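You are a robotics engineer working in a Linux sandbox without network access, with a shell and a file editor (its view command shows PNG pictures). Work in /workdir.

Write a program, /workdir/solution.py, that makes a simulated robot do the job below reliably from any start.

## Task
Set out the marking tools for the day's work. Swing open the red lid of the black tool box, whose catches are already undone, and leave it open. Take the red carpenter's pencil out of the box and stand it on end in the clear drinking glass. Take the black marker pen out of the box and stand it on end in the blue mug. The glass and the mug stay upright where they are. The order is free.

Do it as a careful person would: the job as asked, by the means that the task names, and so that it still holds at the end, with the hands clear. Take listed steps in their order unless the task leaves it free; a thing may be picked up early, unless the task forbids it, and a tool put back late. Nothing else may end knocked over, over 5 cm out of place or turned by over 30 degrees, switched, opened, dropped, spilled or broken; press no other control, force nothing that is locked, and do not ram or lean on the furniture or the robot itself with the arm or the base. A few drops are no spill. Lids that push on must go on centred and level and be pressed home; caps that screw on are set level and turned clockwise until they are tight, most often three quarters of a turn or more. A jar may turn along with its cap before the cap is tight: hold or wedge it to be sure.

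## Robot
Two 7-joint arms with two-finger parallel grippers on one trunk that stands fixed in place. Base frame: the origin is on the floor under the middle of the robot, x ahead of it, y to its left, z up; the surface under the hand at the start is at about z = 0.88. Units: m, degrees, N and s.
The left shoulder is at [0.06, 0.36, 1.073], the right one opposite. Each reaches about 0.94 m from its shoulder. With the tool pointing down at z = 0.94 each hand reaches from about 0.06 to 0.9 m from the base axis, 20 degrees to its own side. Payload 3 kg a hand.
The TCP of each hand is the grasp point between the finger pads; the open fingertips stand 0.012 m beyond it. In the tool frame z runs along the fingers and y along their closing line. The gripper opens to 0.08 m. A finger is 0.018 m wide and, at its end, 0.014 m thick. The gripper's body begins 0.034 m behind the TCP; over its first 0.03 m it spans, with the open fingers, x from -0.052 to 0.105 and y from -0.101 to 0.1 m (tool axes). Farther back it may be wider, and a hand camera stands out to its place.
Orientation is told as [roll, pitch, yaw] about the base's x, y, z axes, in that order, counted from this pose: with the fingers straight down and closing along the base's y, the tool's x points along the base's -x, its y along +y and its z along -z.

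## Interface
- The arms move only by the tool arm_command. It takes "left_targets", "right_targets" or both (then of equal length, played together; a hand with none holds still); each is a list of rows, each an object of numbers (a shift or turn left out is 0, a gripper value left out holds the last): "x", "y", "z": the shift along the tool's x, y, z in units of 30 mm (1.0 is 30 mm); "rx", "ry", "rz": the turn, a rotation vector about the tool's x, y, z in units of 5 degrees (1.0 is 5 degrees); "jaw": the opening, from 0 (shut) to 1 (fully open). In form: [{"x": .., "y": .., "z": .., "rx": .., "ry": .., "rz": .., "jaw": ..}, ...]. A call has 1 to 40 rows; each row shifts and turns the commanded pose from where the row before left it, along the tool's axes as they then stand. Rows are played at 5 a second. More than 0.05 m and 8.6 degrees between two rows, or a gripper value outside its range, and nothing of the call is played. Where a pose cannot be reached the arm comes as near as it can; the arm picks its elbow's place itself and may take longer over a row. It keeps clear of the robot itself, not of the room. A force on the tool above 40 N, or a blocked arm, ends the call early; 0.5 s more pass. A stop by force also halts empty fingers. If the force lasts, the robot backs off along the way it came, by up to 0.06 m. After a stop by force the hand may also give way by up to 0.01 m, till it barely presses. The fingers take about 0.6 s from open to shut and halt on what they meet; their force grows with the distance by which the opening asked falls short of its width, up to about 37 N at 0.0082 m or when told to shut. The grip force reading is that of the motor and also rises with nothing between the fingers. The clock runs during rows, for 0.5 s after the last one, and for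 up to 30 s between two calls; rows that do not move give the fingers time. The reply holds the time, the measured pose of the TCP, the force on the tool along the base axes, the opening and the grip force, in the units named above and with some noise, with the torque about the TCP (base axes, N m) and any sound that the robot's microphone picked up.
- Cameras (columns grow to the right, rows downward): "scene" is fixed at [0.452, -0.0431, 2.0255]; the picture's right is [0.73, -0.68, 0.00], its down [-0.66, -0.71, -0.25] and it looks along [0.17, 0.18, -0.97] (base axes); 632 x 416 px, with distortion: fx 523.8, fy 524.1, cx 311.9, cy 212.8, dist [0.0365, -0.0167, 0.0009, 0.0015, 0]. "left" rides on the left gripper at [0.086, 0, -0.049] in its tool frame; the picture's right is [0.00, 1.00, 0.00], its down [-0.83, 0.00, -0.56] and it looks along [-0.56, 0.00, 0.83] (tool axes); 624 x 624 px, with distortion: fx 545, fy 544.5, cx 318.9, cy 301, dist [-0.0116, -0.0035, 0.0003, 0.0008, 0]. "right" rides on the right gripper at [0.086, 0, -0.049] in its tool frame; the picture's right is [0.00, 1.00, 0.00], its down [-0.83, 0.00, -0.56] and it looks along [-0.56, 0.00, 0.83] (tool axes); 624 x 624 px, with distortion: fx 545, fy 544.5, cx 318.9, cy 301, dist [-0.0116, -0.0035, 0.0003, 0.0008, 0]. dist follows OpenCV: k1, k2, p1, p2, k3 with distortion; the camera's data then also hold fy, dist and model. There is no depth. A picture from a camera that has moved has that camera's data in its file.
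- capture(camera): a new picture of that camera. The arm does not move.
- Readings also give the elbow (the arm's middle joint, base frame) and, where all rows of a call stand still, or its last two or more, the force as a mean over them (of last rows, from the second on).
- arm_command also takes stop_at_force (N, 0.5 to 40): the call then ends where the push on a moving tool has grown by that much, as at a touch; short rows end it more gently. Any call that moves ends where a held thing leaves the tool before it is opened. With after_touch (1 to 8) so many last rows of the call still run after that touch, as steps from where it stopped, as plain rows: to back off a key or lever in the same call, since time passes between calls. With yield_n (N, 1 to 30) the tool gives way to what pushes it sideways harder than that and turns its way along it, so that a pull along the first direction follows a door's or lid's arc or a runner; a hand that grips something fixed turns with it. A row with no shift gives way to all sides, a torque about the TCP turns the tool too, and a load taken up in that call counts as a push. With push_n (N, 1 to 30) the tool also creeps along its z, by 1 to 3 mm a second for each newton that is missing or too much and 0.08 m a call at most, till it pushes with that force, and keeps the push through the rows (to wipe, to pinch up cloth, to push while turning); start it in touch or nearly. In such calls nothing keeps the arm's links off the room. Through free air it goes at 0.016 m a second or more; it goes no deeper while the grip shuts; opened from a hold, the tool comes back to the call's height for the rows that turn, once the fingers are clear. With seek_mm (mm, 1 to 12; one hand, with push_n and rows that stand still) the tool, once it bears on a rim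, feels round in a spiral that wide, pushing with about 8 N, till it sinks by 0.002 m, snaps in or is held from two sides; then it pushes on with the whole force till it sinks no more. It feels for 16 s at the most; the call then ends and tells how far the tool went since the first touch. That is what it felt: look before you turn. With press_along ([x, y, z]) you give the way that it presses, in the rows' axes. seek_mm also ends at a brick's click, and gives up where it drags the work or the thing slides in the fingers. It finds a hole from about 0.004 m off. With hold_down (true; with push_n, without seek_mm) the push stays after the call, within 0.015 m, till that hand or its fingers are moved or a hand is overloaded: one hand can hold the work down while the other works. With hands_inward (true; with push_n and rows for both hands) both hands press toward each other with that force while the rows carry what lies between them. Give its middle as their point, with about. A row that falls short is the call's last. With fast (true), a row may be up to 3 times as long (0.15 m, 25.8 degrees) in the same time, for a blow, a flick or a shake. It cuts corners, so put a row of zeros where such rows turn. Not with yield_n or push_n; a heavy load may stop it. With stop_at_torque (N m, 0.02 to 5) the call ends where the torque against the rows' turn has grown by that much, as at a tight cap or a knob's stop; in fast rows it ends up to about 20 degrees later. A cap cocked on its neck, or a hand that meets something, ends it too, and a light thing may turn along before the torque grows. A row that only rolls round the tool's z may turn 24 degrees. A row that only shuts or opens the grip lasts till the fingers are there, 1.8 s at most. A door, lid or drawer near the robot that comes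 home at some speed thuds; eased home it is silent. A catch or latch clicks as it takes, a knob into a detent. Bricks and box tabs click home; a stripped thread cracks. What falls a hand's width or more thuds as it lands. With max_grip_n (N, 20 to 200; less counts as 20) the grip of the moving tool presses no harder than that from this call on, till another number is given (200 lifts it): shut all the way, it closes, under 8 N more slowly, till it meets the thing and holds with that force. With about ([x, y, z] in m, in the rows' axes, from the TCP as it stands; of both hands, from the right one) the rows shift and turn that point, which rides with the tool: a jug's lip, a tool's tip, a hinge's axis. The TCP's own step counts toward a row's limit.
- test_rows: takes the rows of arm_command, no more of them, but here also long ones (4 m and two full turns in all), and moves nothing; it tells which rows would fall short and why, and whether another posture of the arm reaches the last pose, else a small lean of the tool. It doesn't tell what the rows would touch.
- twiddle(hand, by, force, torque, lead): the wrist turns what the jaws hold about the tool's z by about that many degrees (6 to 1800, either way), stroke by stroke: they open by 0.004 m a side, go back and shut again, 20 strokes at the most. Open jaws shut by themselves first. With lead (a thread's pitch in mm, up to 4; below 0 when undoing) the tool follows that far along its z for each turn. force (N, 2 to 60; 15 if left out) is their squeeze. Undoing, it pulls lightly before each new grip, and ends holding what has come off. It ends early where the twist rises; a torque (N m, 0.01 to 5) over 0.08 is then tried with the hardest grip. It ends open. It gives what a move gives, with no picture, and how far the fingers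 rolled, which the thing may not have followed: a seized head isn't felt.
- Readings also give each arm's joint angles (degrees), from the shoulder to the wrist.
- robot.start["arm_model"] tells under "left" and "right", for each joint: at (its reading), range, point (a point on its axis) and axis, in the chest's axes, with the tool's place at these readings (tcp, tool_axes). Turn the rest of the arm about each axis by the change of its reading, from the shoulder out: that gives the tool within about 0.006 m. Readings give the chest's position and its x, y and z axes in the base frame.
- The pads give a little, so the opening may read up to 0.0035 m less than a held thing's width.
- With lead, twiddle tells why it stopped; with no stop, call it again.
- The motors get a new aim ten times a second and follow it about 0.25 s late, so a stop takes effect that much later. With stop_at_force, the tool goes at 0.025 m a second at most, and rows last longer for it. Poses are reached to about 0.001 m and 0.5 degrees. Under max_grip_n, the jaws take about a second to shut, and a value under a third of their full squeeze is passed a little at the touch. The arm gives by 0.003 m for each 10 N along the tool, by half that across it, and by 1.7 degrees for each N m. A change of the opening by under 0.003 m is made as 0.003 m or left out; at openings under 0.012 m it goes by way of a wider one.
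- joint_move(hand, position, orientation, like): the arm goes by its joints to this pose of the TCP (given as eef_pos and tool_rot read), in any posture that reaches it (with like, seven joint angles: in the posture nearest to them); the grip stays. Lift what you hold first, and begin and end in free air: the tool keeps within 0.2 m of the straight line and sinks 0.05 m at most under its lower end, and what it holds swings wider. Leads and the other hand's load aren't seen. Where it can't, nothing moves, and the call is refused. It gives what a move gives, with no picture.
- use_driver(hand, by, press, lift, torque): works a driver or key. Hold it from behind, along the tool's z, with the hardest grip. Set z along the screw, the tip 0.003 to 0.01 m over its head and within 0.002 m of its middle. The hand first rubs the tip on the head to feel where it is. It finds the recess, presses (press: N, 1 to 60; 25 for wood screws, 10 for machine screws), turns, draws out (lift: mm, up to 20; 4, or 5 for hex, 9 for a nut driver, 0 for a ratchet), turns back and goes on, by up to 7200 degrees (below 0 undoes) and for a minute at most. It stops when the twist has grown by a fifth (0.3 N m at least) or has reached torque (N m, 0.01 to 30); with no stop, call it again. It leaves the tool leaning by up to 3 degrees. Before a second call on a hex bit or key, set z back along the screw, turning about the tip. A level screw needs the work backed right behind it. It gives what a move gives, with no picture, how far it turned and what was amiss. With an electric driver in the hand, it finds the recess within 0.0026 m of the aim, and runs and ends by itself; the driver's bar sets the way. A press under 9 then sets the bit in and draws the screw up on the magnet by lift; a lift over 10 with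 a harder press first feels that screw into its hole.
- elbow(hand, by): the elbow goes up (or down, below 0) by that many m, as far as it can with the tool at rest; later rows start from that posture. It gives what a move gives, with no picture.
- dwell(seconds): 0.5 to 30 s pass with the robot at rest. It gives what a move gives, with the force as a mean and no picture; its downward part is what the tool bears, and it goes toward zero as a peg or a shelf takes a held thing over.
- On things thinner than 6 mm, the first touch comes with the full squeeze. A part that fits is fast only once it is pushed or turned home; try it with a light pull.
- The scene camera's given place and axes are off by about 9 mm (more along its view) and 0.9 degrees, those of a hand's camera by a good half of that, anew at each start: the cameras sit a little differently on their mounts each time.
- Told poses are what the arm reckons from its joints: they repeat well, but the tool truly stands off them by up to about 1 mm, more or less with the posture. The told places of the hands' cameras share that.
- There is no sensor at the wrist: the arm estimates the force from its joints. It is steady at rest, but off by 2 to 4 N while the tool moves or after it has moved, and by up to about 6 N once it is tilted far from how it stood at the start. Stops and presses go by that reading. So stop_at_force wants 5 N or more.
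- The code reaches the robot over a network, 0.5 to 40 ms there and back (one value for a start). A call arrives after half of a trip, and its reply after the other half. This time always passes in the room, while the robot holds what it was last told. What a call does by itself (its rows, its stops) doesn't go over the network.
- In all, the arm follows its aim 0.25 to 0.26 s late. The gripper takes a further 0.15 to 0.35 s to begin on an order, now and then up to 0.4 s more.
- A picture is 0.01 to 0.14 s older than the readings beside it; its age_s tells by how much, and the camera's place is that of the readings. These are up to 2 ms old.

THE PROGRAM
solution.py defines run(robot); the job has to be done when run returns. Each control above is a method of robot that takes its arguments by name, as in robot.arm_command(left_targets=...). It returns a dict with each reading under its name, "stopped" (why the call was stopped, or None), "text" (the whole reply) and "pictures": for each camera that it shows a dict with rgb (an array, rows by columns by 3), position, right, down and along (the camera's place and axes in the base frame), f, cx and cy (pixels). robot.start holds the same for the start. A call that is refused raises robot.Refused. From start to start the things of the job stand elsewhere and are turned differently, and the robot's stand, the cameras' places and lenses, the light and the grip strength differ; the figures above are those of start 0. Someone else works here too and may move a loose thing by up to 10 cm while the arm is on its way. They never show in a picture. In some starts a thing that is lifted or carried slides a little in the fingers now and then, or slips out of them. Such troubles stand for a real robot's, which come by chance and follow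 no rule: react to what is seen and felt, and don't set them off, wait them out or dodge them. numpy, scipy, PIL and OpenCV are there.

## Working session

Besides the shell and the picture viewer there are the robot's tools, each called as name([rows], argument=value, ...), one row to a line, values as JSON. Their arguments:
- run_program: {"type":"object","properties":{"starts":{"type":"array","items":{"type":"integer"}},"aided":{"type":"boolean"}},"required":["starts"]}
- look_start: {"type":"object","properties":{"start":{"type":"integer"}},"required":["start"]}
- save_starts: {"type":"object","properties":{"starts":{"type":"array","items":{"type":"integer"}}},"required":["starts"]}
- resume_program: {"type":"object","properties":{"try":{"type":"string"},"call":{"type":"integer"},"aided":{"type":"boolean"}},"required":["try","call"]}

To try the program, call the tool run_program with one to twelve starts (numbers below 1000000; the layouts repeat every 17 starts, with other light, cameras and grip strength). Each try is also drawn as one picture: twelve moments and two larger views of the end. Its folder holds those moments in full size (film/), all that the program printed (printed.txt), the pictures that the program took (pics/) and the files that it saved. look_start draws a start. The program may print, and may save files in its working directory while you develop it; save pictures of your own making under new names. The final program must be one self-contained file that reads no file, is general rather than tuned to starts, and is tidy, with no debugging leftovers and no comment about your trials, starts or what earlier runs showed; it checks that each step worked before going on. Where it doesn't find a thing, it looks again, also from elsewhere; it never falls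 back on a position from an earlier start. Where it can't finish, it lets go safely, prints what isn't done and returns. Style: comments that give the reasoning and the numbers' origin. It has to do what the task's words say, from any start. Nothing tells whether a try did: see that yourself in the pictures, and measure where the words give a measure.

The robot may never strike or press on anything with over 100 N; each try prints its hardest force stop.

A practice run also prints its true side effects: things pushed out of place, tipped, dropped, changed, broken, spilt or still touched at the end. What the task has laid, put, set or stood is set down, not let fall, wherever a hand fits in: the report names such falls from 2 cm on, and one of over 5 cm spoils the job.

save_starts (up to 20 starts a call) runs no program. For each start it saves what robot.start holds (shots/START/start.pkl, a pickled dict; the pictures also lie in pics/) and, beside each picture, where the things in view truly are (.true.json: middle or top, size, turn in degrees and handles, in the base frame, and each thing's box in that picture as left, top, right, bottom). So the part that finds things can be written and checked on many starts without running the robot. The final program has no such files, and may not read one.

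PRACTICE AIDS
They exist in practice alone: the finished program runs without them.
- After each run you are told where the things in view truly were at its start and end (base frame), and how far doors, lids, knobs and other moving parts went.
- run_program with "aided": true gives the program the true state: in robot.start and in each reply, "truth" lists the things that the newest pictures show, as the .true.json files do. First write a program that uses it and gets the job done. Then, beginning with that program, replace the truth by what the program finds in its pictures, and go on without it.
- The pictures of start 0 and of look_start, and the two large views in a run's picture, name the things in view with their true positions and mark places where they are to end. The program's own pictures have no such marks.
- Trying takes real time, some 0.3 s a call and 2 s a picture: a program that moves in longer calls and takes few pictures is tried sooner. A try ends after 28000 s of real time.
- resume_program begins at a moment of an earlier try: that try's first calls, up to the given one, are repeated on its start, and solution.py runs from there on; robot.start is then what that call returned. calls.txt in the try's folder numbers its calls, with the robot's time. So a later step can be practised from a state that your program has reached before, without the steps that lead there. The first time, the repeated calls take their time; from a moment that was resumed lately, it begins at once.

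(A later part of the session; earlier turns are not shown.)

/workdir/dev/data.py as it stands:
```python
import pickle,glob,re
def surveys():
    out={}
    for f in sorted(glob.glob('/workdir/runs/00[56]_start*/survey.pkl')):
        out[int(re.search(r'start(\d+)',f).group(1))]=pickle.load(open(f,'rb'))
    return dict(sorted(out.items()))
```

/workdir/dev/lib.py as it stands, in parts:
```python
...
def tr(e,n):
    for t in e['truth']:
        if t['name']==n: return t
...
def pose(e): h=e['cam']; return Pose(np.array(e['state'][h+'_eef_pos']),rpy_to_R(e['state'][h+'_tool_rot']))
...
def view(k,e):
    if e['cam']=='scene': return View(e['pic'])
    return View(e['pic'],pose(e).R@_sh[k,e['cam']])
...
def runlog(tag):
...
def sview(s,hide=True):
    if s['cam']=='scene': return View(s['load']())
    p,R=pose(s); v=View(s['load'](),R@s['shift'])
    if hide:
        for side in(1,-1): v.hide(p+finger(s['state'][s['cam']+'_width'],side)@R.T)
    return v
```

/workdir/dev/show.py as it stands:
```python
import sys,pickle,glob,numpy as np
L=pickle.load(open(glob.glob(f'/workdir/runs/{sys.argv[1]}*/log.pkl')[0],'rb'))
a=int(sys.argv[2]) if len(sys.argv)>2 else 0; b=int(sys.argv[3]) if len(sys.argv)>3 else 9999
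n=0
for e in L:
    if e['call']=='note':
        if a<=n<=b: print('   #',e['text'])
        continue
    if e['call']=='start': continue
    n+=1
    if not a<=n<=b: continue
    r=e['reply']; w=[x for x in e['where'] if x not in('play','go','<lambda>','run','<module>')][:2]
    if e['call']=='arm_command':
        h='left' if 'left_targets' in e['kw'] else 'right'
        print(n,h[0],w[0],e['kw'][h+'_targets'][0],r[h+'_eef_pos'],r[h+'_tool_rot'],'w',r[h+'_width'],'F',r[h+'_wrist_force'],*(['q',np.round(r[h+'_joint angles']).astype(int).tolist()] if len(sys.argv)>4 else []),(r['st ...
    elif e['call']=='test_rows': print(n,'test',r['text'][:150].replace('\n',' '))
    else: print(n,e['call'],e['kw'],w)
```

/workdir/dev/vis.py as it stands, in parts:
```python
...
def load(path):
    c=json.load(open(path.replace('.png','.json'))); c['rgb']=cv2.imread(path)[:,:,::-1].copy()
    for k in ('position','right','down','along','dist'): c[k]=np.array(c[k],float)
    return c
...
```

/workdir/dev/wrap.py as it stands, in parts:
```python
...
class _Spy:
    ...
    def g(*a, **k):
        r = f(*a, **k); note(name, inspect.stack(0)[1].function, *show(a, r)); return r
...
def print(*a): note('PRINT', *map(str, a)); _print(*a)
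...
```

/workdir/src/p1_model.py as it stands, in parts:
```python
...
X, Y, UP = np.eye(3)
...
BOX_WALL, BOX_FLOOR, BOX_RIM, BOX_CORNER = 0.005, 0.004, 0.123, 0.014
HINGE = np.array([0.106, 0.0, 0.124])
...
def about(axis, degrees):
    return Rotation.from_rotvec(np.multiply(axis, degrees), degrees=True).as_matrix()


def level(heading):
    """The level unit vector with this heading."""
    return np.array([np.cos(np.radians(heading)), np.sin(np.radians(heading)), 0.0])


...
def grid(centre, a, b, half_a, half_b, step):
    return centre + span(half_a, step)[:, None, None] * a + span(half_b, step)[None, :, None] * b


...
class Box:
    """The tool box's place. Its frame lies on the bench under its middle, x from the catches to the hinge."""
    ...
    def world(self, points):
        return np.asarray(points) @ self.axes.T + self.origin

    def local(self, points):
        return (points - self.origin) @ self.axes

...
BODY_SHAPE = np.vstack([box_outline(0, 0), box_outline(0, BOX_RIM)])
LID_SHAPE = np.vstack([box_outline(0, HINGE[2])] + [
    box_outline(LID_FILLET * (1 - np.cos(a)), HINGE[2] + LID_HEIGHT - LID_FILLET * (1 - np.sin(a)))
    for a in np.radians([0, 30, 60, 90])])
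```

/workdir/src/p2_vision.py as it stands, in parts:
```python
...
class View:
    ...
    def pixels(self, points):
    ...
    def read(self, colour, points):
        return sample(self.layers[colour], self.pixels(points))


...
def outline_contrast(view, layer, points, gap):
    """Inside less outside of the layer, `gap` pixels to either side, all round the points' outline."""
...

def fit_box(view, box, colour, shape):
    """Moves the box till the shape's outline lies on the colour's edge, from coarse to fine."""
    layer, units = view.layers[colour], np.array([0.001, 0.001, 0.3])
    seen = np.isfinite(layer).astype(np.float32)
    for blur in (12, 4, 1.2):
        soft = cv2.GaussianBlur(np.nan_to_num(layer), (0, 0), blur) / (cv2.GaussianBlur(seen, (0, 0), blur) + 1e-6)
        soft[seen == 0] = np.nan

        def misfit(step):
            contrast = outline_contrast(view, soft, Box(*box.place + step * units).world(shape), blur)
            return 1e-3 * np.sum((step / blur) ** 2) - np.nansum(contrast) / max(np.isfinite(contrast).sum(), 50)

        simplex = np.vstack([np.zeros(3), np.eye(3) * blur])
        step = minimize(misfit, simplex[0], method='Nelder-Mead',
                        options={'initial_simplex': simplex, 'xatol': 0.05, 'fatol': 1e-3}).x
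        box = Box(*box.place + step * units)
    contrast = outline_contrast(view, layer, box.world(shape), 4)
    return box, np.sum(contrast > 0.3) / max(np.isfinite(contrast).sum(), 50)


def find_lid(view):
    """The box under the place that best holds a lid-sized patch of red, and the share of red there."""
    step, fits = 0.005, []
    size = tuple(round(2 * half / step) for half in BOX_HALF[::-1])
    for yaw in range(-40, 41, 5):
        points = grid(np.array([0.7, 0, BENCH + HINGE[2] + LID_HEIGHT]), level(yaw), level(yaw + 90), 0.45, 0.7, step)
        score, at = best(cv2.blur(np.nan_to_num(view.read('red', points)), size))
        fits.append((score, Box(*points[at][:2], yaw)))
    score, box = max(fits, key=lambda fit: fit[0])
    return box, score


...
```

```bash
cd /workdir/dev; python3 show.py 015_start39 8 48
```

```text
8 capture {'camera': 'right'} ['calibrate', 'get_ready']
9 joint_move {'hand': 'left', 'position': [0.53, 0.36, 1.33], 'orientation': [1.2722218725854067e-14, 40.00000000000001, 180.0], 'like': [0, 0, 0, 110, 0, 50, -170.0]} ['travel', 'survey']
10 capture {'camera': 'left'} ['look', 'survey']
   # find_ring locate_cup glass [0.6506 0.3414 0.972 ] 0.7
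11 joint_move {'hand': 'right', 'position': [0.53, -0.36, 1.33], 'orientation': [1.2722218725854067e-14, 40.00000000000001, 180.0], 'like': [0, 0, 0, 110, 0, 50, -170.0]} ['travel', 'survey']
12 capture {'camera': 'right'} ['look', 'survey']
   # find_ring locate_cup mug [ 0.6509 -0.3053  0.975 ] 0.95
13 capture {'camera': 'scene'} ['locate_shut_box', 'swing_lid']
   # fit_box locate_shut_box red [ 0.7358  0.0757 -0.0865] 0.97
14 l grip 1 [0.5299, 0.3601, 1.3306] [0.1, 39.9, -179.9] w 0.052 F [-1.1, -4.2, -2.3] 
15 joint_move {'hand': 'left', 'position': [0.5859798094715797, 0.20589769308397096, 1.18], 'orientation': [1.2722218725854067e-14, 45.0, 179.91345717278713], 'like': [0, 0, 0, 110, 0, 50, -170.0865428272129]} ['travel', 'swing_lid']
16 capture {'camera': 'left'} ['look', 'fit_lid']
   # fit_box fit_lid red [ 0.7313  0.0721 -0.0187] 0.44
   # PRINT the lid isn't where it was seen before
17 l park 1 [0.5859, 0.2056, 1.1885] [0.2, 44.8, -180.0] w 0.052 F [-2.2, -2.8, -1.4] 
18 joint_move {'hand': 'left', 'position': [0.53, 0.36, 1.33], 'orientation': [1.2722218725854067e-14, 40.00000000000001, 180.0], 'like': [0, 0, 0, 110, 0, 50, -170.0]} ['travel', 'park']
19 joint_move {'hand': 'left', 'position': [0.6507833759518696, 0.07579966169442749, 1.29], 'orientation': [0.0, 40.00000000000001, 179.9134571727871], 'like': [0, 0, 0, 110, 0, 50, -170.0865428272129]} ['travel', 'look_into_box']
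20 capture {'camera': 'left'} ['look', 'look_into_box']
   # fit_box look_into_box dark [ 0.7787  0.0963 -1.3022] 0.06
   # fit_box look_into_box dark [ 0.6464 -0.0017  0.0833] 0.28
   # fit_box look_into_box dark [0.6464 0.0141 0.1164] 0.27
   # fit_box look_into_box dark [0.6464 0.0201 0.1002] 0.27
   # fit_box look_into_box dark [0.6462 0.1458 0.1484] 0.3
   # fit_box look_into_box dark [0.6462 0.1462 0.0996] 0.3
   # fit_box look_into_box dark [0.6462 0.1462 0.1099] 0.3
   # fit_box look_into_box dark [0.6463 0.1462 0.093 ] 0.3
   # fit_box look_into_box dark [ 0.6838 -0.0111 -5.0921] 0.
   # fit_box look_into_box dark [0.699  0.0177 4.4559] 0.
   # fit_box look_into_box dark [0.7083 0.0353 4.2785] 0.
   # fit_box look_into_box dark [0.6934 0.0894 4.7087] 0.
   # fit_box look_into_box dark [0.699  0.1449 4.9468] 0.03
   # fit_box look_into_box dark [0.6888 0.1442 4.7297] 0.02
   # fit_box look_into_box dark [0.699  0.1451 4.9686] 0.03
   # fit_box look_into_box dark [ 0.7114 -0.0168  0.68  ] 0.01
   # fit_box look_into_box dark [0.7093 0.0188 4.1332] 0.
   # fit_box look_into_box dark [0.7082 0.0368 4.0535] 0.01
   # fit_box look_into_box dark [0.7038 0.0901 4.3539] 0.01
   # fit_box look_into_box dark [0.6992 0.145  4.8438] 0.03
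   # fit_box look_into_box dark [0.6992 0.145  4.7417] 0.03
   # fit_box look_into_box dark [0.6992 0.1451 4.7295] 0.03
   # fit_box look_into_box dark [ 0.7774 -0.0512  2.6144] 0.22
   # fit_box look_into_box dark [0.7756 0.0151 0.7973] 0.11
   # fit_box look_into_box dark [ 0.7383  0.0442 -1.597 ] 0.
   # fit_box look_into_box dark [ 0.7787  0.0963 -1.3022] 0.06
   # fit_box look_into_box dark [ 0.7431  0.1475 -2.2246] 0.03
   # fit_box look_into_box dark [ 0.7431  0.1476 -2.1557] 0.03
   # fit_box look_into_box dark [ 0.7794  0.1466 -1.6633] 0.09
   # fit_box look_into_box dark [ 0.7774 -0.0512  2.6736] 0.22
   # fit_box look_into_box dark [0.7757 0.017  0.7065] 0.1
   # fit_box look_into_box dark [0.7762 0.0325 0.0714] 0.09
   # fit_box look_into_box dark [ 0.7788  0.0967 -1.2932] 0.06
   # fit_box look_into_box dark [ 0.7794  0.1464 -1.6998] 0.09
   # fit_box look_into_box dark [ 0.7794  0.1464 -1.6976] 0.09
   # fit_box look_into_box dark [ 0.7795  0.1465 -1.6665] 0.09
   # fit_box look_into_box dark [ 0.8518 -0.0301 -0.2061] 0.38
   # fit_box look_into_box dark [ 0.8519 -0.0322 -0.0227] 0.37
   # fit_box look_into_box dark [ 0.8519  0.0046 -0.0563] 0.36
   # fit_box look_into_box dark [0.8518 0.1064 0.1661] 0.33
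   # fit_box look_into_box dark [0.8518 0.1116 0.2054] 0.33
   # fit_box look_into_box dark [0.8516 0.1362 0.3131] 0.32
   # fit_box look_into_box dark [0.8515 0.1363 0.3421] 0.32
   # fit_box look_into_box dark [ 0.852  -0.0321  0.0385] 0.37
   # fit_box look_into_box dark [0.8519 0.0053 0.0085] 0.36
   # fit_box look_into_box dark [0.852  0.0354 0.0328] 0.34
   # fit_box look_into_box dark [ 0.8519  0.0469 -0.0367] 0.33
   # fit_box look_into_box dark [0.8518 0.1064 0.1782] 0.33
   # fit_box look_into_box dark [0.8516 0.1299 0.2605] 0.32
   # fit_box look_into_box dark [0.8514 0.1359 0.4152] 0.32
   # shows_open_lid open_lid False
21 joint_move {'hand': 'left', 'position': [0.53, 0.36, 1.33], 'orientation': [1.2722218725854067e-14, 40.00000000000001, 180.0], 'like': [0, 0, 0, 110, 0, 50, -170.0]} ['travel', 'park']
22 capture {'camera': 'scene'} ['locate_shut_box', 'swing_lid']
   # fit_box locate_shut_box red [ 0.7358  0.0757 -0.078 ] 0.98
23 l grip 1 [0.5298, 0.3599, 1.3297] [-0.2, 40.0, 179.7] w 0.052 F [-0.1, -4.4, -2.7] 
24 joint_move {'hand': 'left', 'position': [0.5859476829259344, 0.20590229049090797, 1.18], 'orientation': [0.0, 45.0, 179.92204759702213], 'like': [0, 0, 0, 110, 0, 50, -170.07795240297787]} ['travel', 'swing_lid']
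25 capture {'camera': 'left'} ['look', 'fit_lid']
   # fit_box fit_lid red [ 0.7313  0.0802 -0.0545] 0.44
   # PRINT the lid isn't where it was seen before
26 l park 1 [0.5855, 0.206, 1.1885] [-0.1, 45.3, 179.8] w 0.052 F [-1.5, -3.7, -4.6] 
27 joint_move {'hand': 'left', 'position': [0.53, 0.36, 1.33], 'orientation': [1.2722218725854067e-14, 40.00000000000001, 180.0], 'like': [0, 0, 0, 110, 0, 50, -170.0]} ['travel', 'park']
28 joint_move {'hand': 'left', 'position': [0.6507707544300582, 0.07581397663923546, 1.29], 'orientation': [0.0, 40.00000000000001, 179.92204759702213], 'like': [0, 0, 0, 110, 0, 50, -170.07795240297787]} ['travel', 'look_into_box']
29 capture {'camera': 'left'} ['look', 'look_into_box']
   # fit_box look_into_box dark [ 0.7788  0.0964 -1.2516] 0.06
   # fit_box look_into_box dark [ 0.6465 -0.0033 -0.0162] 0.28
   # fit_box look_into_box dark [0.6465 0.0145 0.0084] 0.27
   # fit_box look_into_box dark [ 0.6465  0.021  -0.0146] 0.27
   # fit_box look_into_box dark [0.6465 0.1458 0.1185] 0.3
   # fit_box look_into_box dark [0.6464 0.146  0.1681] 0.3
   # fit_box look_into_box dark [0.6465 0.1464 0.1324] 0.3
   # fit_box look_into_box dark [0.6464 0.1464 0.1413] 0.3
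   # fit_box look_into_box dark [ 0.7031 -0.0274  4.8533] 0.
   # fit_box look_into_box dark [0.6991 0.0209 4.627 ] 0.
   # fit_box look_into_box dark [0.698  0.035  4.7857] 0.
   # fit_box look_into_box dark [0.6936 0.0887 4.7478] 0.
   # fit_box look_into_box dark [0.6884 0.1437 5.1218] 0.02
   # fit_box look_into_box dark [0.6884 0.1439 5.0869] 0.02
   # fit_box look_into_box dark [0.6886 0.144  4.9745] 0.02
   # fit_box look_into_box dark [ 0.7111 -0.015   1.0159] 0.01
   # fit_box look_into_box dark [0.711 0.019 2.365] 0.01
   # fit_box look_into_box dark [0.7096 0.0347 2.9436] 0.01
   # fit_box look_into_box dark [0.6944 0.0781 5.0011] 0.
   # fit_box look_into_box dark [0.6994 0.1448 4.9902] 0.03
   # fit_box look_into_box dark [0.6993 0.1449 5.0295] 0.03
   # fit_box look_into_box dark [0.7028 0.1457 3.4397] 0.03
   # fit_box look_into_box dark [ 0.7358 -0.0179 -2.6484] 0.
   # fit_box look_into_box dark [0.7753 0.0155 0.9656] 0.11
   # fit_box look_into_box dark [ 0.738   0.0432 -1.6408] 0.
   # fit_box look_into_box dark [ 0.7788  0.0964 -1.2516] 0.06
   # fit_box look_into_box dark [ 0.7427  0.1478 -2.377 ] 0.03
   # fit_box look_into_box dark [ 0.7428  0.1479 -2.2509] 0.03
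   # fit_box look_into_box dark [ 0.7791  0.1469 -1.6636] 0.09
   # fit_box look_into_box dark [ 0.7776 -0.0509  2.9159] 0.22
   # fit_box look_into_box dark [0.7754 0.0154 0.9255] 0.11
   # fit_box look_into_box dark [0.7757 0.0329 0.2158] 0.09
   # fit_box look_into_box dark [ 0.7787  0.0965 -1.2317] 0.06
   # fit_box look_into_box dark [ 0.7788  0.1182 -1.4392] 0.07
   # fit_box look_into_box dark [ 0.7791  0.1464 -1.7353] 0.09
   # fit_box look_into_box dark [ 0.779   0.1467 -1.6914] 0.09
   # fit_box look_into_box dark [ 0.8524 -0.0392 -0.0255] 0.37
   # fit_box look_into_box dark [0.8526 0.0053 0.0343] 0.35
   # fit_box look_into_box dark [ 0.8526 -0.0249  0.0337] 0.37
   # fit_box look_into_box dark [0.8039 0.095  2.5407] 0.13
   # fit_box look_into_box dark [0.8523 0.1157 0.2428] 0.33
   # fit_box look_into_box dark [0.8522 0.1282 0.3087] 0.32
   # fit_box look_into_box dark [0.8519 0.1343 0.4292] 0.32
   # fit_box look_into_box dark [ 0.8526 -0.033   0.0306] 0.37
   # fit_box look_into_box dark [ 0.8526 -0.0295  0.0364] 0.37
   # fit_box look_into_box dark [0.8526 0.0283 0.0553] 0.34
   # fit_box look_into_box dark [0.8526 0.0476 0.1896] 0.32
   # fit_box look_into_box dark [0.8523 0.1124 0.2213] 0.32
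   # fit_box look_into_box dark [0.8521 0.1293 0.3366] 0.32
   # fit_box look_into_box dark [0.8522 0.1339 0.3111] 0.32
   # shows_open_lid open_lid False
30 joint_move {'hand': 'left', 'position': [0.53, 0.36, 1.33], 'orientation': [1.2722218725854067e-14, 40.00000000000001, 180.0], 'like': [0, 0, 0, 110, 0, 50, -170.0]} ['travel', 'park']
31 capture {'camera': 'scene'} ['locate_shut_box', 'swing_lid']
   # fit_box locate_shut_box red [ 0.7358  0.0757 -0.099 ] 0.97
32 l grip 1 [0.5296, 0.36, 1.3298] [-0.1, 40.0, 179.9] w 0.052 F [0.6, -3.4, -0.1] 
33 joint_move {'hand': 'left', 'position': [0.5860531274123542, 0.2059610757954805, 1.18], 'orientation': [0.0, 45.00000000000003, 179.9010138479134], 'like': [0, 0, 0, 110, 0, 50, -170.0989861520866]} ['travel', 'swing_lid']
34 capture {'camera': 'left'} ['look', 'fit_lid']
   # fit_box fit_lid red [ 0.731   0.0799 -0.1627] 0.44
   # PRINT the lid isn't where it was seen before
35 l park 1 [0.5862, 0.2056, 1.1889] [0.1, 44.9, 180.0] w 0.052 F [0.1, -3.6, 0.1] 
36 joint_move {'hand': 'left', 'position': [0.53, 0.36, 1.33], 'orientation': [1.2722218725854067e-14, 40.00000000000001, 180.0], 'like': [0, 0, 0, 110, 0, 50, -170.0]} ['travel', 'park']
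37 joint_move {'hand': 'left', 'position': [0.6508284380658844, 0.07584897363069854, 1.29], 'orientation': [0.0, 40.00000000000001, 179.9010138479134], 'like': [0, 0, 0, 110, 0, 50, -170.0989861520866]} ['travel', 'look_into_box']
38 capture {'camera': 'left'} ['look', 'look_into_box']
   # fit_box look_into_box dark [ 0.7788  0.0959 -1.2712] 0.06
   # fit_box look_into_box dark [ 0.6462 -0.0082 -0.0866] 0.27
   # fit_box look_into_box dark [0.6463 0.0102 0.0343] 0.27
   # fit_box look_into_box dark [ 0.6463  0.0194 -0.0295] 0.27
   # fit_box look_into_box dark [0.6461 0.1466 0.1089] 0.3
   # fit_box look_into_box dark [0.6461 0.1465 0.1112] 0.3
   # fit_box look_into_box dark [0.6461 0.1466 0.1077] 0.3
   # fit_box look_into_box dark [0.6461 0.1466 0.103 ] 0.3
   # fit_box look_into_box dark [ 0.705  -0.055   4.3146] 0.05
   # fit_box look_into_box dark [0.6996 0.0168 4.7566] 0.
   # fit_box look_into_box dark [0.6979 0.0349 4.6755] 0.
   # fit_box look_into_box dark [0.6936 0.0879 4.8934] 0.
   # fit_box look_into_box dark [0.6884 0.1445 4.958 ] 0.02
   # fit_box look_into_box dark [0.6887 0.1445 4.7441] 0.02
   # fit_box look_into_box dark [0.6889 0.1445 4.6827] 0.02
   # fit_box look_into_box dark [ 0.7113 -0.017   1.0817] 0.01
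   # fit_box look_into_box dark [0.7112 0.0201 2.3243] 0.01
   # fit_box look_into_box dark [0.7093 0.034  3.5459] 0.01
   # fit_box look_into_box dark [0.7041 0.0882 4.1793] 0.01
   # fit_box look_into_box dark [0.689  0.1445 4.5894] 0.02
   # fit_box look_into_box dark [0.6891 0.1445 4.5617] 0.02
   # fit_box look_into_box dark [0.6909 0.1459 2.9171] 0.02
   # fit_box look_into_box dark [ 0.7365  0.0085 -2.5266] 0.
   # fit_box look_into_box dark [ 0.7775 -0.0511  2.7429] 0.22
   # fit_box look_into_box dark [ 0.738   0.0447 -1.8023] 0.
   # fit_box look_into_box dark [ 0.7788  0.0959 -1.2712] 0.06
   # fit_box look_into_box dark [ 0.7429  0.1479 -2.3551] 0.03
   # fit_box look_into_box dark [ 0.743   0.1479 -2.3229] 0.03
   # fit_box look_into_box dark [ 0.7793  0.1469 -1.6792] 0.08
   # fit_box look_into_box dark [ 0.7776 -0.0511  2.8259] 0.22
   # fit_box look_into_box dark [0.7757 0.0167 0.8013] 0.1
   # fit_box look_into_box dark [0.7757 0.0337 0.3234] 0.09
   # fit_box look_into_box dark [ 0.7788  0.0957 -1.2357] 0.07
   # fit_box look_into_box dark [ 0.779   0.1182 -1.3831] 0.07
   # fit_box look_into_box dark [ 0.7794  0.1468 -1.6551] 0.08
   # fit_box look_into_box dark [ 0.7793  0.1468 -1.6723] 0.08
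   # fit_box look_into_box dark [ 0.8517 -0.0393 -0.1033] 0.36
   # fit_box look_into_box dark [ 0.8516 -0.0305 -0.1002] 0.36
   # fit_box look_into_box dark [ 0.8518  0.007  -0.1025] 0.34
   # fit_box look_into_box dark [0.8515 0.1059 0.202 ] 0.32
   # fit_box look_into_box dark [0.8515 0.1159 0.2394] 0.32
   # fit_box look_into_box dark [0.8512 0.1332 0.4184] 0.31
   # fit_box look_into_box dark [0.8512 0.1336 0.3695] 0.31
   # fit_box look_into_box dark [ 0.8517 -0.0353 -0.1038] 0.37
   # fit_box look_into_box dark [ 0.8518  0.0048 -0.0735] 0.35
   # fit_box look_into_box dark [ 0.8518  0.0296 -0.1129] 0.33
   # fit_box look_into_box dark [0.8517 0.049  0.151 ] 0.32
   # fit_box look_into_box dark [0.8514 0.116  0.2338] 0.32
   # fit_box look_into_box dark [0.8513 0.1335 0.3402] 0.31
   # fit_box look_into_box dark [0.8512 0.1334 0.3404] 0.31
   # shows_open_lid open_lid False
39 joint_move {'hand': 'left', 'position': [0.53, 0.36, 1.33], 'orientation': [1.2722218725854067e-14, 40.00000000000001, 180.0], 'like': [0, 0, 0, 110, 0, 50, -170.0]} ['travel', 'park']
40 capture {'camera': 'scene'} ['locate_shut_box', 'swing_lid']
   # fit_box locate_shut_box red [ 0.7358  0.0756 -0.0584] 0.98
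41 l grip 1 [0.5302, 0.3599, 1.3298] [-0.1, 40.1, 179.9] w 0.052 F [-2.6, -4.3, -2.0] 
42 joint_move {'hand': 'left', 'position': [0.5858872737252959, 0.20576679005162973, 1.18], 'orientation': [0.0, 45.0, 179.94155998304078], 'like': [0, 0, 0, 110, 0, 50, -170.05844001695922]} ['travel', 'swing_lid']
43 capture {'camera': 'left'} ['look', 'fit_lid']
   # fit_box fit_lid red [0.7315 0.0532 0.2073] 0.93
44 l ease 18 [0.571, 0.1657, 1.0126] [-0.2, 68.1, 179.8] w 0.052 F [-1.7, -3.8, 0.3] 
45 capture {'camera': 'left'} ['look', 'fit_lid']
   # fit_box fit_lid red [0.7305 0.0584 0.1044] 0.87
46 l ease 5 [0.6112, 0.1659, 1.0129] [-0.2, 68.1, 179.8] w 0.052 F [-2.4, -4.0, -2.2] 
47 l grip 1 [0.6106, 0.1645, 1.0131] [-0.3, 68.0, -180.0] w 0.032 F [-2.5, -4.0, -2.5] 
48 l swing_lid 14 [0.6521, 0.1652, 1.1381] [-0.1, 71.4, 179.8] w 0.032 F [-0.9, -8.2, -2.0] 
```

```bash
cd /workdir/dev; cat > t18.py <<'E'
import glob,pickle,sys
for d in sorted(glob.glob('/workdir/runs/01[2345]*')):
    L=pickle.load(open(d+'/log.pkl','rb')); g=None; m=None; z=[]
    for e in L:
        if e['call']=='note': continue
        for t in e['reply'].get('truth',[]):
            if t['name']=='tumbler': g=t
            if t['name']=='mug': m=t
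        if 'set_down' in e.get('where',[]) and 'stand' in e['where'] and e['reply'].get('stopped'):
            h='left' if 'left_targets' in e['kw'] else 'right'; z.append(e['reply'][h+'_eef_pos'][2])
    print(d[-11:],g['size'],g['foot_top_z'],m['size'],m['foot_top_z'],z)
print(g)
E
python3 t18.py; cat ../runs/015_start37/calls.txt | sed -n '140,150p'
```

```text
012_start17 [0.08, 0.078, 0.092] [0.88, 0.972] [0.116, 0.078, 0.095] [0.88, 0.975] []
012_start18 [0.08, 0.078, 0.092] [0.88, 0.972] [0.116, 0.078, 0.095] [0.88, 0.975] []
012_start19 [0.08, 0.078, 0.092] [0.88, 0.972] [0.116, 0.078, 0.095] [0.88, 0.975] []
012_start21 [0.08, 0.078, 0.092] [0.88, 0.972] [0.116, 0.078, 0.095] [0.88, 0.975] []
012_start22 [0.08, 0.078, 0.092] [0.88, 0.972] [0.116, 0.078, 0.095] [0.88, 0.975] []
012_start23 [0.08, 0.078, 0.092] [0.88, 0.972] [0.116, 0.078, 0.095] [0.88, 0.975] []
012_start24 [0.08, 0.078, 0.092] [0.88, 0.972] [0.116, 0.078, 0.095] [0.88, 0.975] []
012_start25 [0.08, 0.078, 0.092] [0.88, 0.972] [0.116, 0.078, 0.095] [0.88, 0.975] []
012_start26 [0.08, 0.078, 0.092] [0.88, 0.972] [0.116, 0.078, 0.095] [0.88, 0.975] []
012_start27 [0.08, 0.078, 0.092] [0.88, 0.972] [0.116, 0.078, 0.095] [0.88, 0.975] []
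012_start28 [0.08, 0.078, 0.092] [0.88, 0.972] [0.116, 0.078, 0.095] [0.88, 0.975] []
012_start29 [0.08, 0.078, 0.092] [0.88, 0.972] [0.116, 0.078, 0.095] [0.88, 0.975] []
140 291.1 s capture
141 291.1 s test_rows
142 294.8 s arm_command
143 294.8 s capture
144 296.8 s arm_command
145 297.5 s arm_command
146 298.8 s arm_command
147 299.9 s arm_command
148 301.7 s arm_command
149 301.7 s test_rows
150 302.8 s arm_commandTraceback (most recent call last):
  File "/workdir/dev/t18.py", line 3, in <module>
    L=pickle.load(open(d+'/log.pkl','rb')); g=None; m=None; z=[]
                  ~~~~^^^^^^^^^^^^^^^^^^^
FileNotFoundError: [Errno 2] No such file or directory: '/workdir/runs/013_start19/log.pkl'
```

```bash
cd /workdir/dev; ls ../runs/015_start37/pics | tail -8; ls ../runs/015_start39/pics | head -20; cat mont.py
```

```text
171_left.json
171_left.png
180_left.json
180_left.png
183_left.json
183_left.png
187_left.json
187_left.png
000_left.json
000_left.png
000_right.json
000_right.png
000_scene.json
000_scene.png
007_left.json
007_left.png
011_right.json
011_right.png
013_left.json
013_left.png
015_right.json
015_right.png
016_scene.json
016_scene.png
019_left.json
019_left.png
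024_left.json
024_left.png
import sys,glob,cv2,numpy as np,os
# mont.py out size cols files...
out,size,cols=sys.argv[1],int(sys.argv[2]),int(sys.argv[3]); ims=[]
for f in sys.argv[4:]:
    im=cv2.imread(f); s=size/max(im.shape[:2]); im=cv2.resize(im,None,fx=s,fy=s,interpolation=cv2.INTER_AREA if s<1 else cv2.INTER_CUBIC)
    t=np.zeros((size,size,3),np.uint8); t[:im.shape[0],:im.shape[1]]=im[:size,:size]
    cv2.putText(t,f.replace('runs/','').replace('/pics','').replace('.png','')[-28:],(4,14),0,0.45,(0,255,0),1); ims.append(t)
while len(ims)%cols: ims.append(np.zeros_like(ims[0]))
cv2.imwrite(out,np.vstack([np.hstack(ims[i:i+cols]) for i in range(0,len(ims),cols)]))
```

```bash
cd /workdir/dev; sed -i 's/01\[2345\]/01[45]/' t18.py; python3 t18.py; cd ..; python3 dev/mont.py view/m.png 624 2 runs/015_start39/pics/019_left.png $(ls runs/015_start37/pics/*.png | tail -3)
```

```text
014_start38 [0.08, 0.078, 0.092] [0.88, 0.972] [0.116, 0.078, 0.095] [0.88, 0.975] [0.9912, 1.0276]
014_start40 [0.08, 0.078, 0.092] [0.88, 0.972] [0.116, 0.078, 0.095] [0.88, 0.975] [0.9901, 1.028]
015_start34 [0.08, 0.078, 0.092] [0.88, 0.972] [0.116, 0.078, 0.095] [0.88, 0.975] [0.9892, 1.0263]
015_start35 [0.08, 0.078, 0.092] [0.88, 0.972] [0.116, 0.078, 0.095] [0.88, 0.975] [0.9898, 1.0258]
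015_start36 [0.08, 0.078, 0.092] [0.88, 0.972] [0.116, 0.078, 0.095] [0.88, 0.975] [0.9893, 1.026]
015_start37 [0.08, 0.078, 0.092] [0.88, 0.972] [0.116, 0.078, 0.095] [0.88, 0.975] [0.9922, 1.0436]
015_start39 [0.08, 0.078, 0.092] [0.88, 0.972] [0.116, 0.078, 0.095] [0.88, 0.975] [0.9914, 1.0261]
015_start41 [0.08, 0.078, 0.092] [0.88, 0.972] [0.116, 0.078, 0.095] [0.88, 0.975] [0.9914, 1.0264]
015_start42 [0.08, 0.078, 0.092] [0.88, 0.972] [0.116, 0.078, 0.095] [0.88, 0.975] [0.9916, 1.0258]
015_start43 [0.08, 0.078, 0.092] [0.88, 0.972] [0.116, 0.078, 0.095] [0.88, 0.975] [0.9918, 1.0412]
{'name': 'tumbler', 'centre': [0.571, 0.34, 0.926], 'size': [0.08, 0.078, 0.092], 'yaw': 135.0, 'tilt': 0, 'foot_top_z': [0.88, 0.972]}
```

View /workdir/view/m.png

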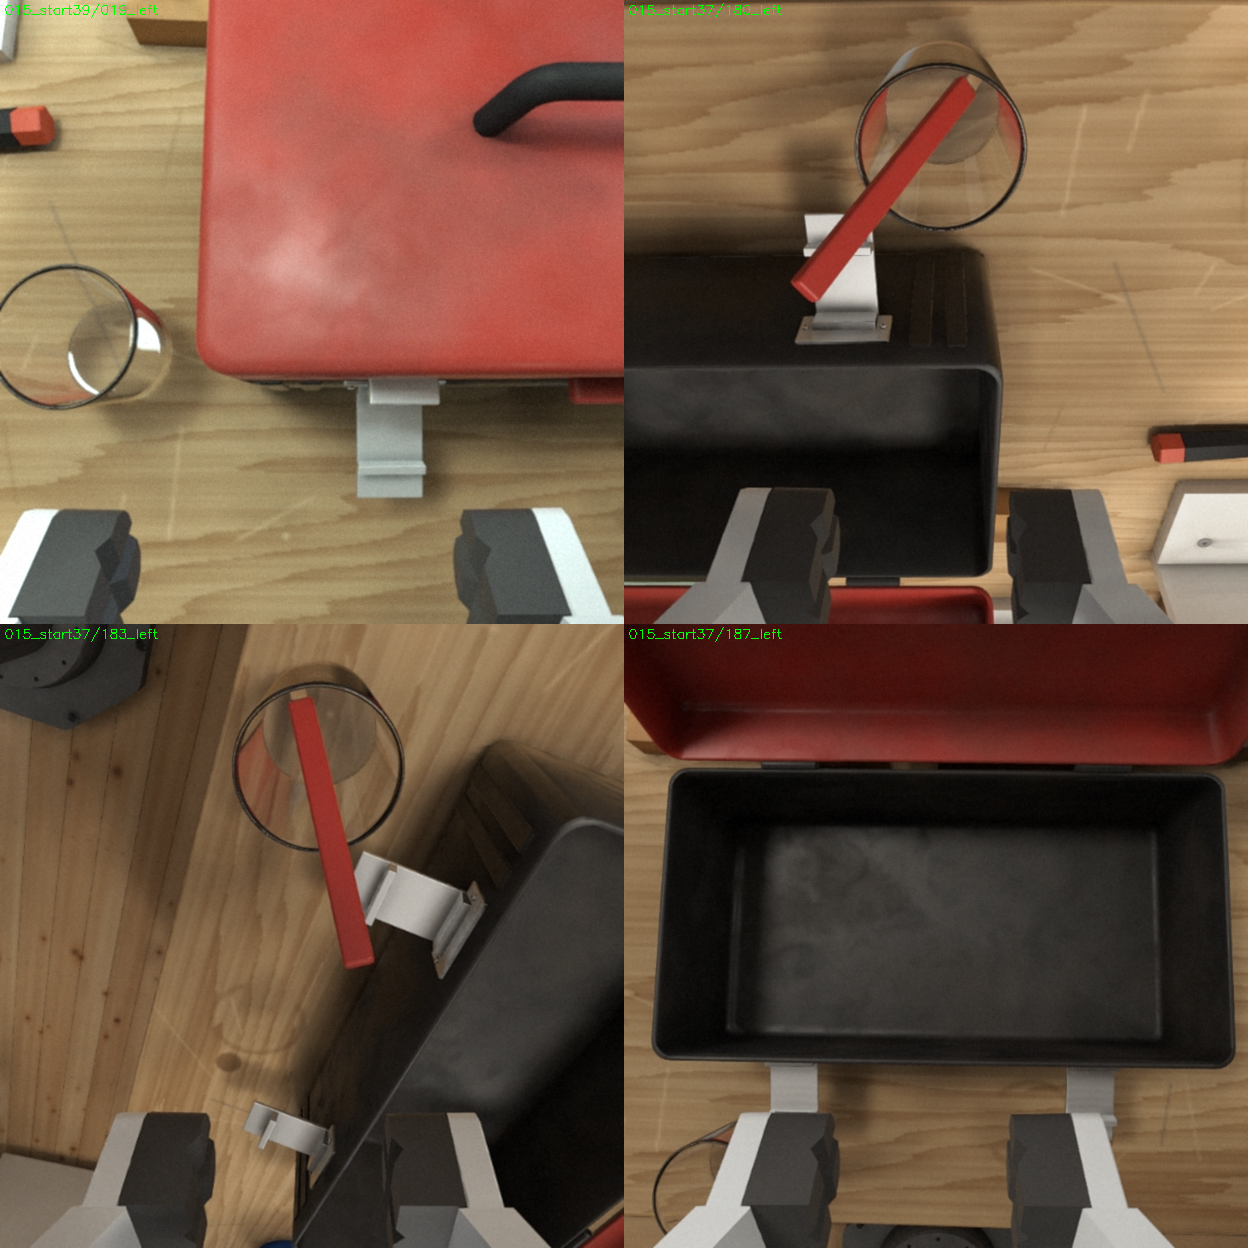

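```bash
cd /workdir/dev; cat > t19.py <<'E'
from lib import *
ims=[]
for tag in ('015_start34','015_start37','015_start43','015_start41'):
    L,shots=runlog(tag)
    for s in shots:
        if 'look_at_pens' in s['where']:
            t=tr(s,'carpenter pencil')
            if t is None: continue
            v=sview(s,False); c=np.array(t['centre']); h=t['yaw']
            pts=grid(c,level(h+90),level(h),0.02,0.11,0.0002)
            px=v.pixels(pts); im=cv2.remap(v.picture['rgb'],px,None,cv2.INTER_CUBIC)
            for d in(-0.075,0.075,-.093,.093): cv2.line(im,(int(550+d/0.0002),0),(int(550+d/0.0002),30),(0,255,0),1)
            ims.append(im[...,::-1]); print(tag,t); break
cv2.imwrite('/workdir/view/m.png',np.vstack(ims))
E
python3 t19.py
```

```text
015_start34 {'name': 'carpenter pencil', 'centre': [0.725, 0.056, 0.888], 'size': [0.15, 0.014, 0.008], 'yaw': -180.0, 'tilt': 0, 'foot_top_z': [0.884, 0.892]}
015_start37 {'name': 'carpenter pencil', 'centre': [0.727, -0.052, 0.888], 'size': [0.15, 0.014, 0.008], 'yaw': -179.0, 'tilt': 0, 'foot_top_z': [0.884, 0.892]}
015_start43 {'name': 'carpenter pencil', 'centre': [0.725, 0.006, 0.888], 'size': [0.15, 0.014, 0.008], 'yaw': 180.0, 'tilt': 0, 'foot_top_z': [0.884, 0.892]}
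015_start41 {'name': 'carpenter pencil', 'centre': [0.725, 0.004, 0.888], 'size': [0.15, 0.014, 0.008], 'yaw': -180.0, 'tilt': 0, 'foot_top_z': [0.884, 0.892]}
```

View /workdir/view/m.png

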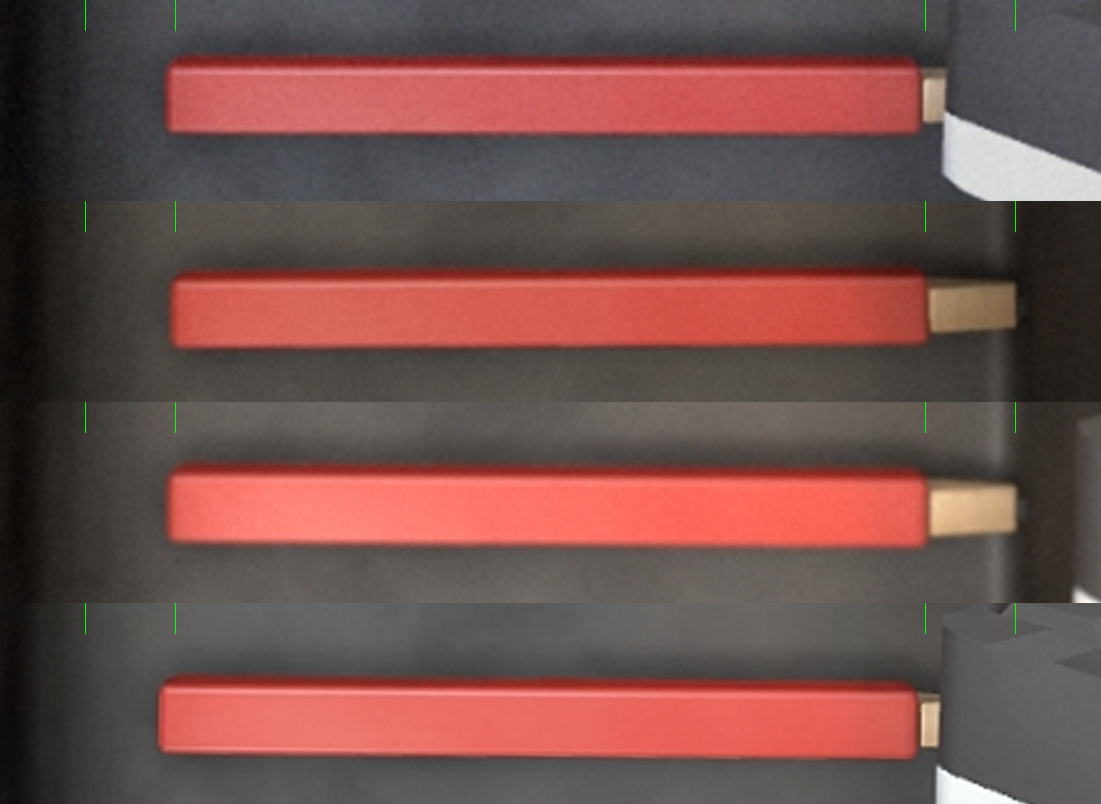

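```bash
cd /workdir/dev; python3 - <<'E'
import re
p='/workdir/src/p2_vision.py'; s=open(p).read()
a=s.index('def fit_box'); b=s.index('def find_lid')
s=s[:a]+'''def fit_box(view, box, colour, shape, reach):
    """The box, within reach of its old place, whose shape best fits the colour's edge; and the share that fits.

    A search on a grid finds the edge, then the fit is refined on ever less blurred pictures.
    """
    layer, units = view.layers[colour], np.array([0.001, 0.001, 0.3])   # 0.3 degrees move a corner by 1 mm
    seen = np.isfinite(layer).astype(np.float32)
    starts = grid(np.zeros(3), X, Y, reach / units[0], reach / units[1], 6).reshape(-1, 3)
    for blur in (12, 4, 1.2):
        soft = cv2.GaussianBlur(np.nan_to_num(layer), (0, 0), blur) / (cv2.GaussianBlur(seen, (0, 0), blur) + 1e-6)
        soft[seen == 0] = np.nan

        def misfit(step):
            """The faint pull toward the old place settles what the view leaves open."""
            contrast = outline_contrast(view, soft, Box(*box.place + step * units).world(shape), blur)
            return 1e-3 * np.sum((step / blur) ** 2) - np.nansum(contrast) / max(np.isfinite(contrast).sum(), 50)

        simplex = min(starts, key=misfit) + np.vstack([np.zeros(3), np.eye(3) * blur])
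        step = minimize(misfit, simplex[0], method='Nelder-Mead',
                        options={'initial_simplex': simplex, 'xatol': 0.05, 'fatol': 1e-3}).x
        box, starts = Box(*box.place + step * units), [np.zeros(3)]
    contrast = outline_contrast(view, layer, box.world(shape), 4)
    return box, np.sum(contrast > 0.3) / max(np.isfinite(contrast).sum(), 50)


'''+s[b:]
open(p,'w').write(s)
E
cat > t20.py <<'E'
from lib import *
import glob,time
rng=np.random.default_rng(0)
tags=[d.split('/')[-1] for d in sorted(glob.glob('/workdir/runs/01[245]*'))]
for tag in tags:
    L,shots=runlog(tag)
    piv=[t for e in L if e['call']!='note' for t in e['reply'].get('truth',[]) if t['name']=='tool box lid'][0]
    ax=np.array(piv['axis']); yaw=np.degrees(np.arctan2(-ax[0]*np.sign(ax[1]),abs(ax[1])))
    true=np.array([*(np.array(piv['pivot'])-about(UP,yaw)@HINGE)[:2],yaw])
    out=[]
    cs=[s for s in shots if s['cam']!='scene' and ('fit_lid' in s['where'] or 'swing_lid' in s['where']) and abs(pose(s).p[2]-1.18)<.01][:1]
    bs=[s for s in shots if 'look_into_box' in s['where'] or (s['cam']!='scene' and abs(pose(s).p[2]-1.29)<.005)][-1:]
    for ss,col,shape,reach,n in((cs,'red',LID_SHAPE,.04,.03),(bs,'dark',BODY_SHAPE,.1,.09)):
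        for s in ss:
            v=sview(s); errs=[]; t0=time.time()
            for k in range(5):
                b,sh=fit_box(v,Box(*true+rng.uniform(-1,1,3)*[n,n,2.5]),col,shape,reach); errs.append([*((b.place-true)*[1e3,1e3,1]),sh*100])
            errs=np.array(errs); out+=[col,np.abs(errs[:,:3]).max(0),errs[:,3].min().round(),round((time.time()-t0)/5,1)]
    print(tag,*out,flush=True)
E
timeout 550 python3 t20.py
```

```text
012_start17 dark [ 2.4 23.9  0.6] 90.0 0.4
012_start18 dark [4.  7.4 0.4] 77.0 0.3
012_start19 dark [6.4 9.6 0.2] 78.0 0.4
012_start21 dark [4.8 0.9 0.5] 75.0 0.4
012_start22 dark [ 8.1 13.8  0.7] 69.0 0.3
012_start23 dark [7.4 3.2 1.5] 75.0 0.4
012_start24 dark [ 6.9 12.   0.1] 65.0 0.4
012_start25 dark [ 6.4 13.6  0.1] 82.0 0.3
012_start26 dark [ 6.8 13.9  0.8] 69.0 0.4
012_start27 dark [7.  9.1 0.3] 91.0 0.4
012_start28 dark [ 2.8 15.4  0.2] 78.0 0.3
012_start29 dark [3.2 9.4 0.5] 93.0 0.4
014_start38 red [0.6 2.8 0.1] 86.0 0.1 dark [4.  3.7 0.2] 92.0 0.3
014_start40 red [0.5 1.4 0. ] 91.0 0.1 dark [3.  3.1 0.1] 95.0 0.3
015_start34 red [4.5 3.7 0.4] 85.0 0.1 dark [7.3 7.6 0.7] 93.0 0.4
015_start35 red [3.4 3.5 0.2] 91.0 0.2 dark [7.3 8.9 0.3] 96.0 0.3
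015_start36 red [1.5 0.9 0. ] 79.0 0.1 dark [12.9  3.8  0.7] 87.0 0.4
015_start37 red [0.1 0.5 0.3] 84.0 0.1 dark [6.6 3.6 0.7] 95.0 0.4
015_start39 red [1.5 2.8 0.2] 93.0 0.1 dark [4.8 6.6 0.6] 93.0 0.3
015_start41 red [1.7 1.4 0.3] 88.0 0.1 dark [8.3 0.4 0.6] 90.0 0.4
015_start42 red [3.6 3.2 0.7] 91.0 0.1 dark [6.9 6.1 1. ] 92.0 0.4
015_start43 red [0.8 3.5 0.5] 89.0 0.1 dark [4.4 6.6 0.6] 91.0 0.3
```

```bash
cd /workdir/dev; cat > t21.py <<'E'
from lib import *
import glob,time
rng=np.random.default_rng(0)
tags=[d.split('/')[-1] for d in sorted(glob.glob('/workdir/runs/01[45]*'))]
def place(piv):
    ax=np.array(piv['axis']); yaw=np.degrees(np.arctan2(-ax[0]*np.sign(ax[1]),abs(ax[1])))
    return np.array([*(np.array(piv['pivot'])-about(UP,yaw)@HINGE)[:2],yaw])
for tag in tags:
    L,shots=runlog(tag)
    out=[]; first=place([t for e in L if e['call']!='note' for t in e['reply'].get('truth',[]) if t['name']=='tool box lid'][0])
    bs=[s for s in shots if 'look_into_box' in s['where'] and tr(s,'tool box lid') and abs(tr(s,'tool box lid').get('moved',100))>50]
    for s in [bs[0],bs[-1]]:
        true=place(s['known']['tool box lid'])
        v=sview(s); errs=[]
        for k in range(4):
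            b,sh=fit_box(v,Box(*true+rng.uniform(-1,1,3)*[.09,.09,2.5]*(k>0)),'dark',BODY_SHAPE,.1); errs.append([*((b.place-true)*[1e3,1e3,1]),sh*100])
        errs=np.array(errs); out+=[s['cam'][0],'moved',(true-first)*[1e3,1e3,1],'err',errs[0],'spread',np.ptp(errs,axis=0)[:2]]
    print(tag,*out,flush=True)
print(s['known']['tool box lid'])
E
timeout 550 python3 t21.py
```

```text
014_start38 l moved [0. 5. 0.] err [ 4.5 -1.7 -0.  95.6] spread [0.1 0.1] l moved [0. 5. 0.] err [ 4.  -1.3  0.2 91.9] spread [0.1 0. ]
014_start40 l moved [0. 4. 0.] err [ 3.2 -0.9 -0.  95.1] spread [0.  0.1] l moved [0. 4. 0.] err [ 3.  -0.9  0.1 95.2] spread [0.1 0.1]
015_start34 l moved [0. 6. 0.] err [ 6.7  3.   0.6 98.4] spread [0.  0.1] l moved [0. 6. 0.] err [ 7.3  1.6  0.7 93.2] spread [0.1 0. ]
015_start35 l moved [0. 5. 0.] err [ 7.1  3.6  0.3 93.8] spread [0.7 0.1] l moved [0. 6. 0.] err [ 7.3  2.8  0.3 95.8] spread [0. 0.]
015_start36 l moved [0. 2. 0.] err [ 9.5 -4.6  0.2 81.6] spread [0.2 0. ] l moved [ 4.   3.1 -0.6] err [ 8.7 -6.8  0.  87.9] spread [0.1 0.1]
015_start37 r moved [ 2.  -2.1  0.6] err [ 4.2  1.9  0.4 95.1] spread [0.2 0.1] l moved [ 2.  -2.1  0.6] err [ 4.5 -1.5  0.1 95.6] spread [0.1 0. ]
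015_start39 l moved [0. 0. 0.] err [-83.7 -24.6   0.1  26.7] spread [205.6  64.5] l moved [1. 5. 0.] err [ 3.8  1.6  0.5 92.8] spread [0.  0.1]
015_start41 l moved [0.  2.9 0.6] err [ 8.  -2.3 -0.1 83.8] spread [0.1 0. ] l moved [0.  2.9 0.6] err [ 8.3 -2.6  0.  90.1] spread [0. 0.]
015_start42 l moved [1. 6. 0.] err [ 6.1  0.3  1.  89. ] spread [0.  0.1] l moved [1. 6. 0.] err [ 5.9  0.1  1.  91.5] spread [0.  0.1]
015_start43 l moved [0. 6. 0.] err [ 5.2  0.4  0.3 90.8] spread [0. 0.] l moved [0. 6. 0.] err [ 4.4  0.5  0.6 90.9] spread [0. 0.]
{'name': 'tool box lid', 'centre': [0.902, 0.056, 1.099], 'handles': [[0.897, 0.056, 1.213]], 'moves': 'turns', 'axis': [0.0, 1.0, 0.0], 'pivot': [0.836, 0.056, 1.004], 'now': 105.0, 'shut_open': [0.0, 105.0]}
```

```bash
cd /workdir/dev; cat > t22.py <<'E'
from lib import *
def place(piv):
    ax=np.array(piv['axis']); yaw=np.degrees(np.arctan2(-ax[0]*np.sign(ax[1]),abs(ax[1])))
    return np.array([*(np.array(piv['pivot'])-about(UP,yaw)@HINGE)[:2],yaw])
ims=[]
for tag in('015_start34','015_start36','014_start40','015_start41'):
    L,shots=runlog(tag)
    s=[s for s in shots if 'look_into_box' in s['where']][-1]
    true=Box(*place(s['known']['tool box lid'])); v=sview(s,False)
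    print(true.local(v.origin)*1e3, s['known']['tool box'])
    pts=true.world(grid(BOX_RIM*UP,-X,-Y,0.135,0.23,0.0007))
    im=cv2.remap(v.picture['rgb'],v.pixels(pts),None,cv2.INTER_CUBIC)[...,::-1].copy()
    im=(255*(im/255.)**.6).astype(np.uint8)
    h,w=im.shape[:2]
    for x in(-.104,.104):
        for a in range(0,w,20): cv2.line(im,(a,int(h//2-x/.0007)),(a+4,int(h//2-x/.0007)),(0,255,0),1)
    for y in(-.2,.2):
        for a in range(0,h,20): cv2.line(im,(int(w//2-y/.0007),a),(int(w//2-y/.0007),a+4),(0,255,0),1)
    ims.append(im)
cv2.imwrite('/workdir/view/m.png',np.vstack([np.hstack(ims[:2]),np.hstack(ims[2:])]))
E
python3 t22.py
```

```text
[-49.5   5.1 516.2] {'name': 'tool box', 'centre': [0.73, 0.106, 0.941], 'size': [0.4, 0.208, 0.123], 'yaw': -90.0, 'tilt': 0, 'foot_top_z': [0.88, 1.003]}
[-45.6   2.5 489.9] {'name': 'tool box', 'centre': [0.734, 0.053, 0.941], 'size': [0.4, 0.208, 0.123], 'yaw': -91.0, 'tilt': 0, 'foot_top_z': [0.88, 1.003]}
[-49.6  -5.  505. ] {'name': 'tool box', 'centre': [0.78, 0.054, 0.941], 'size': [0.4, 0.208, 0.123], 'yaw': -90.0, 'tilt': 0, 'foot_top_z': [0.88, 1.003]}
[-47.8   1.6 507.5] {'name': 'tool box', 'centre': [0.73, 0.054, 0.941], 'size': [0.4, 0.208, 0.123], 'yaw': -90.0, 'tilt': 0, 'foot_top_z': [0.88, 1.003]}
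```

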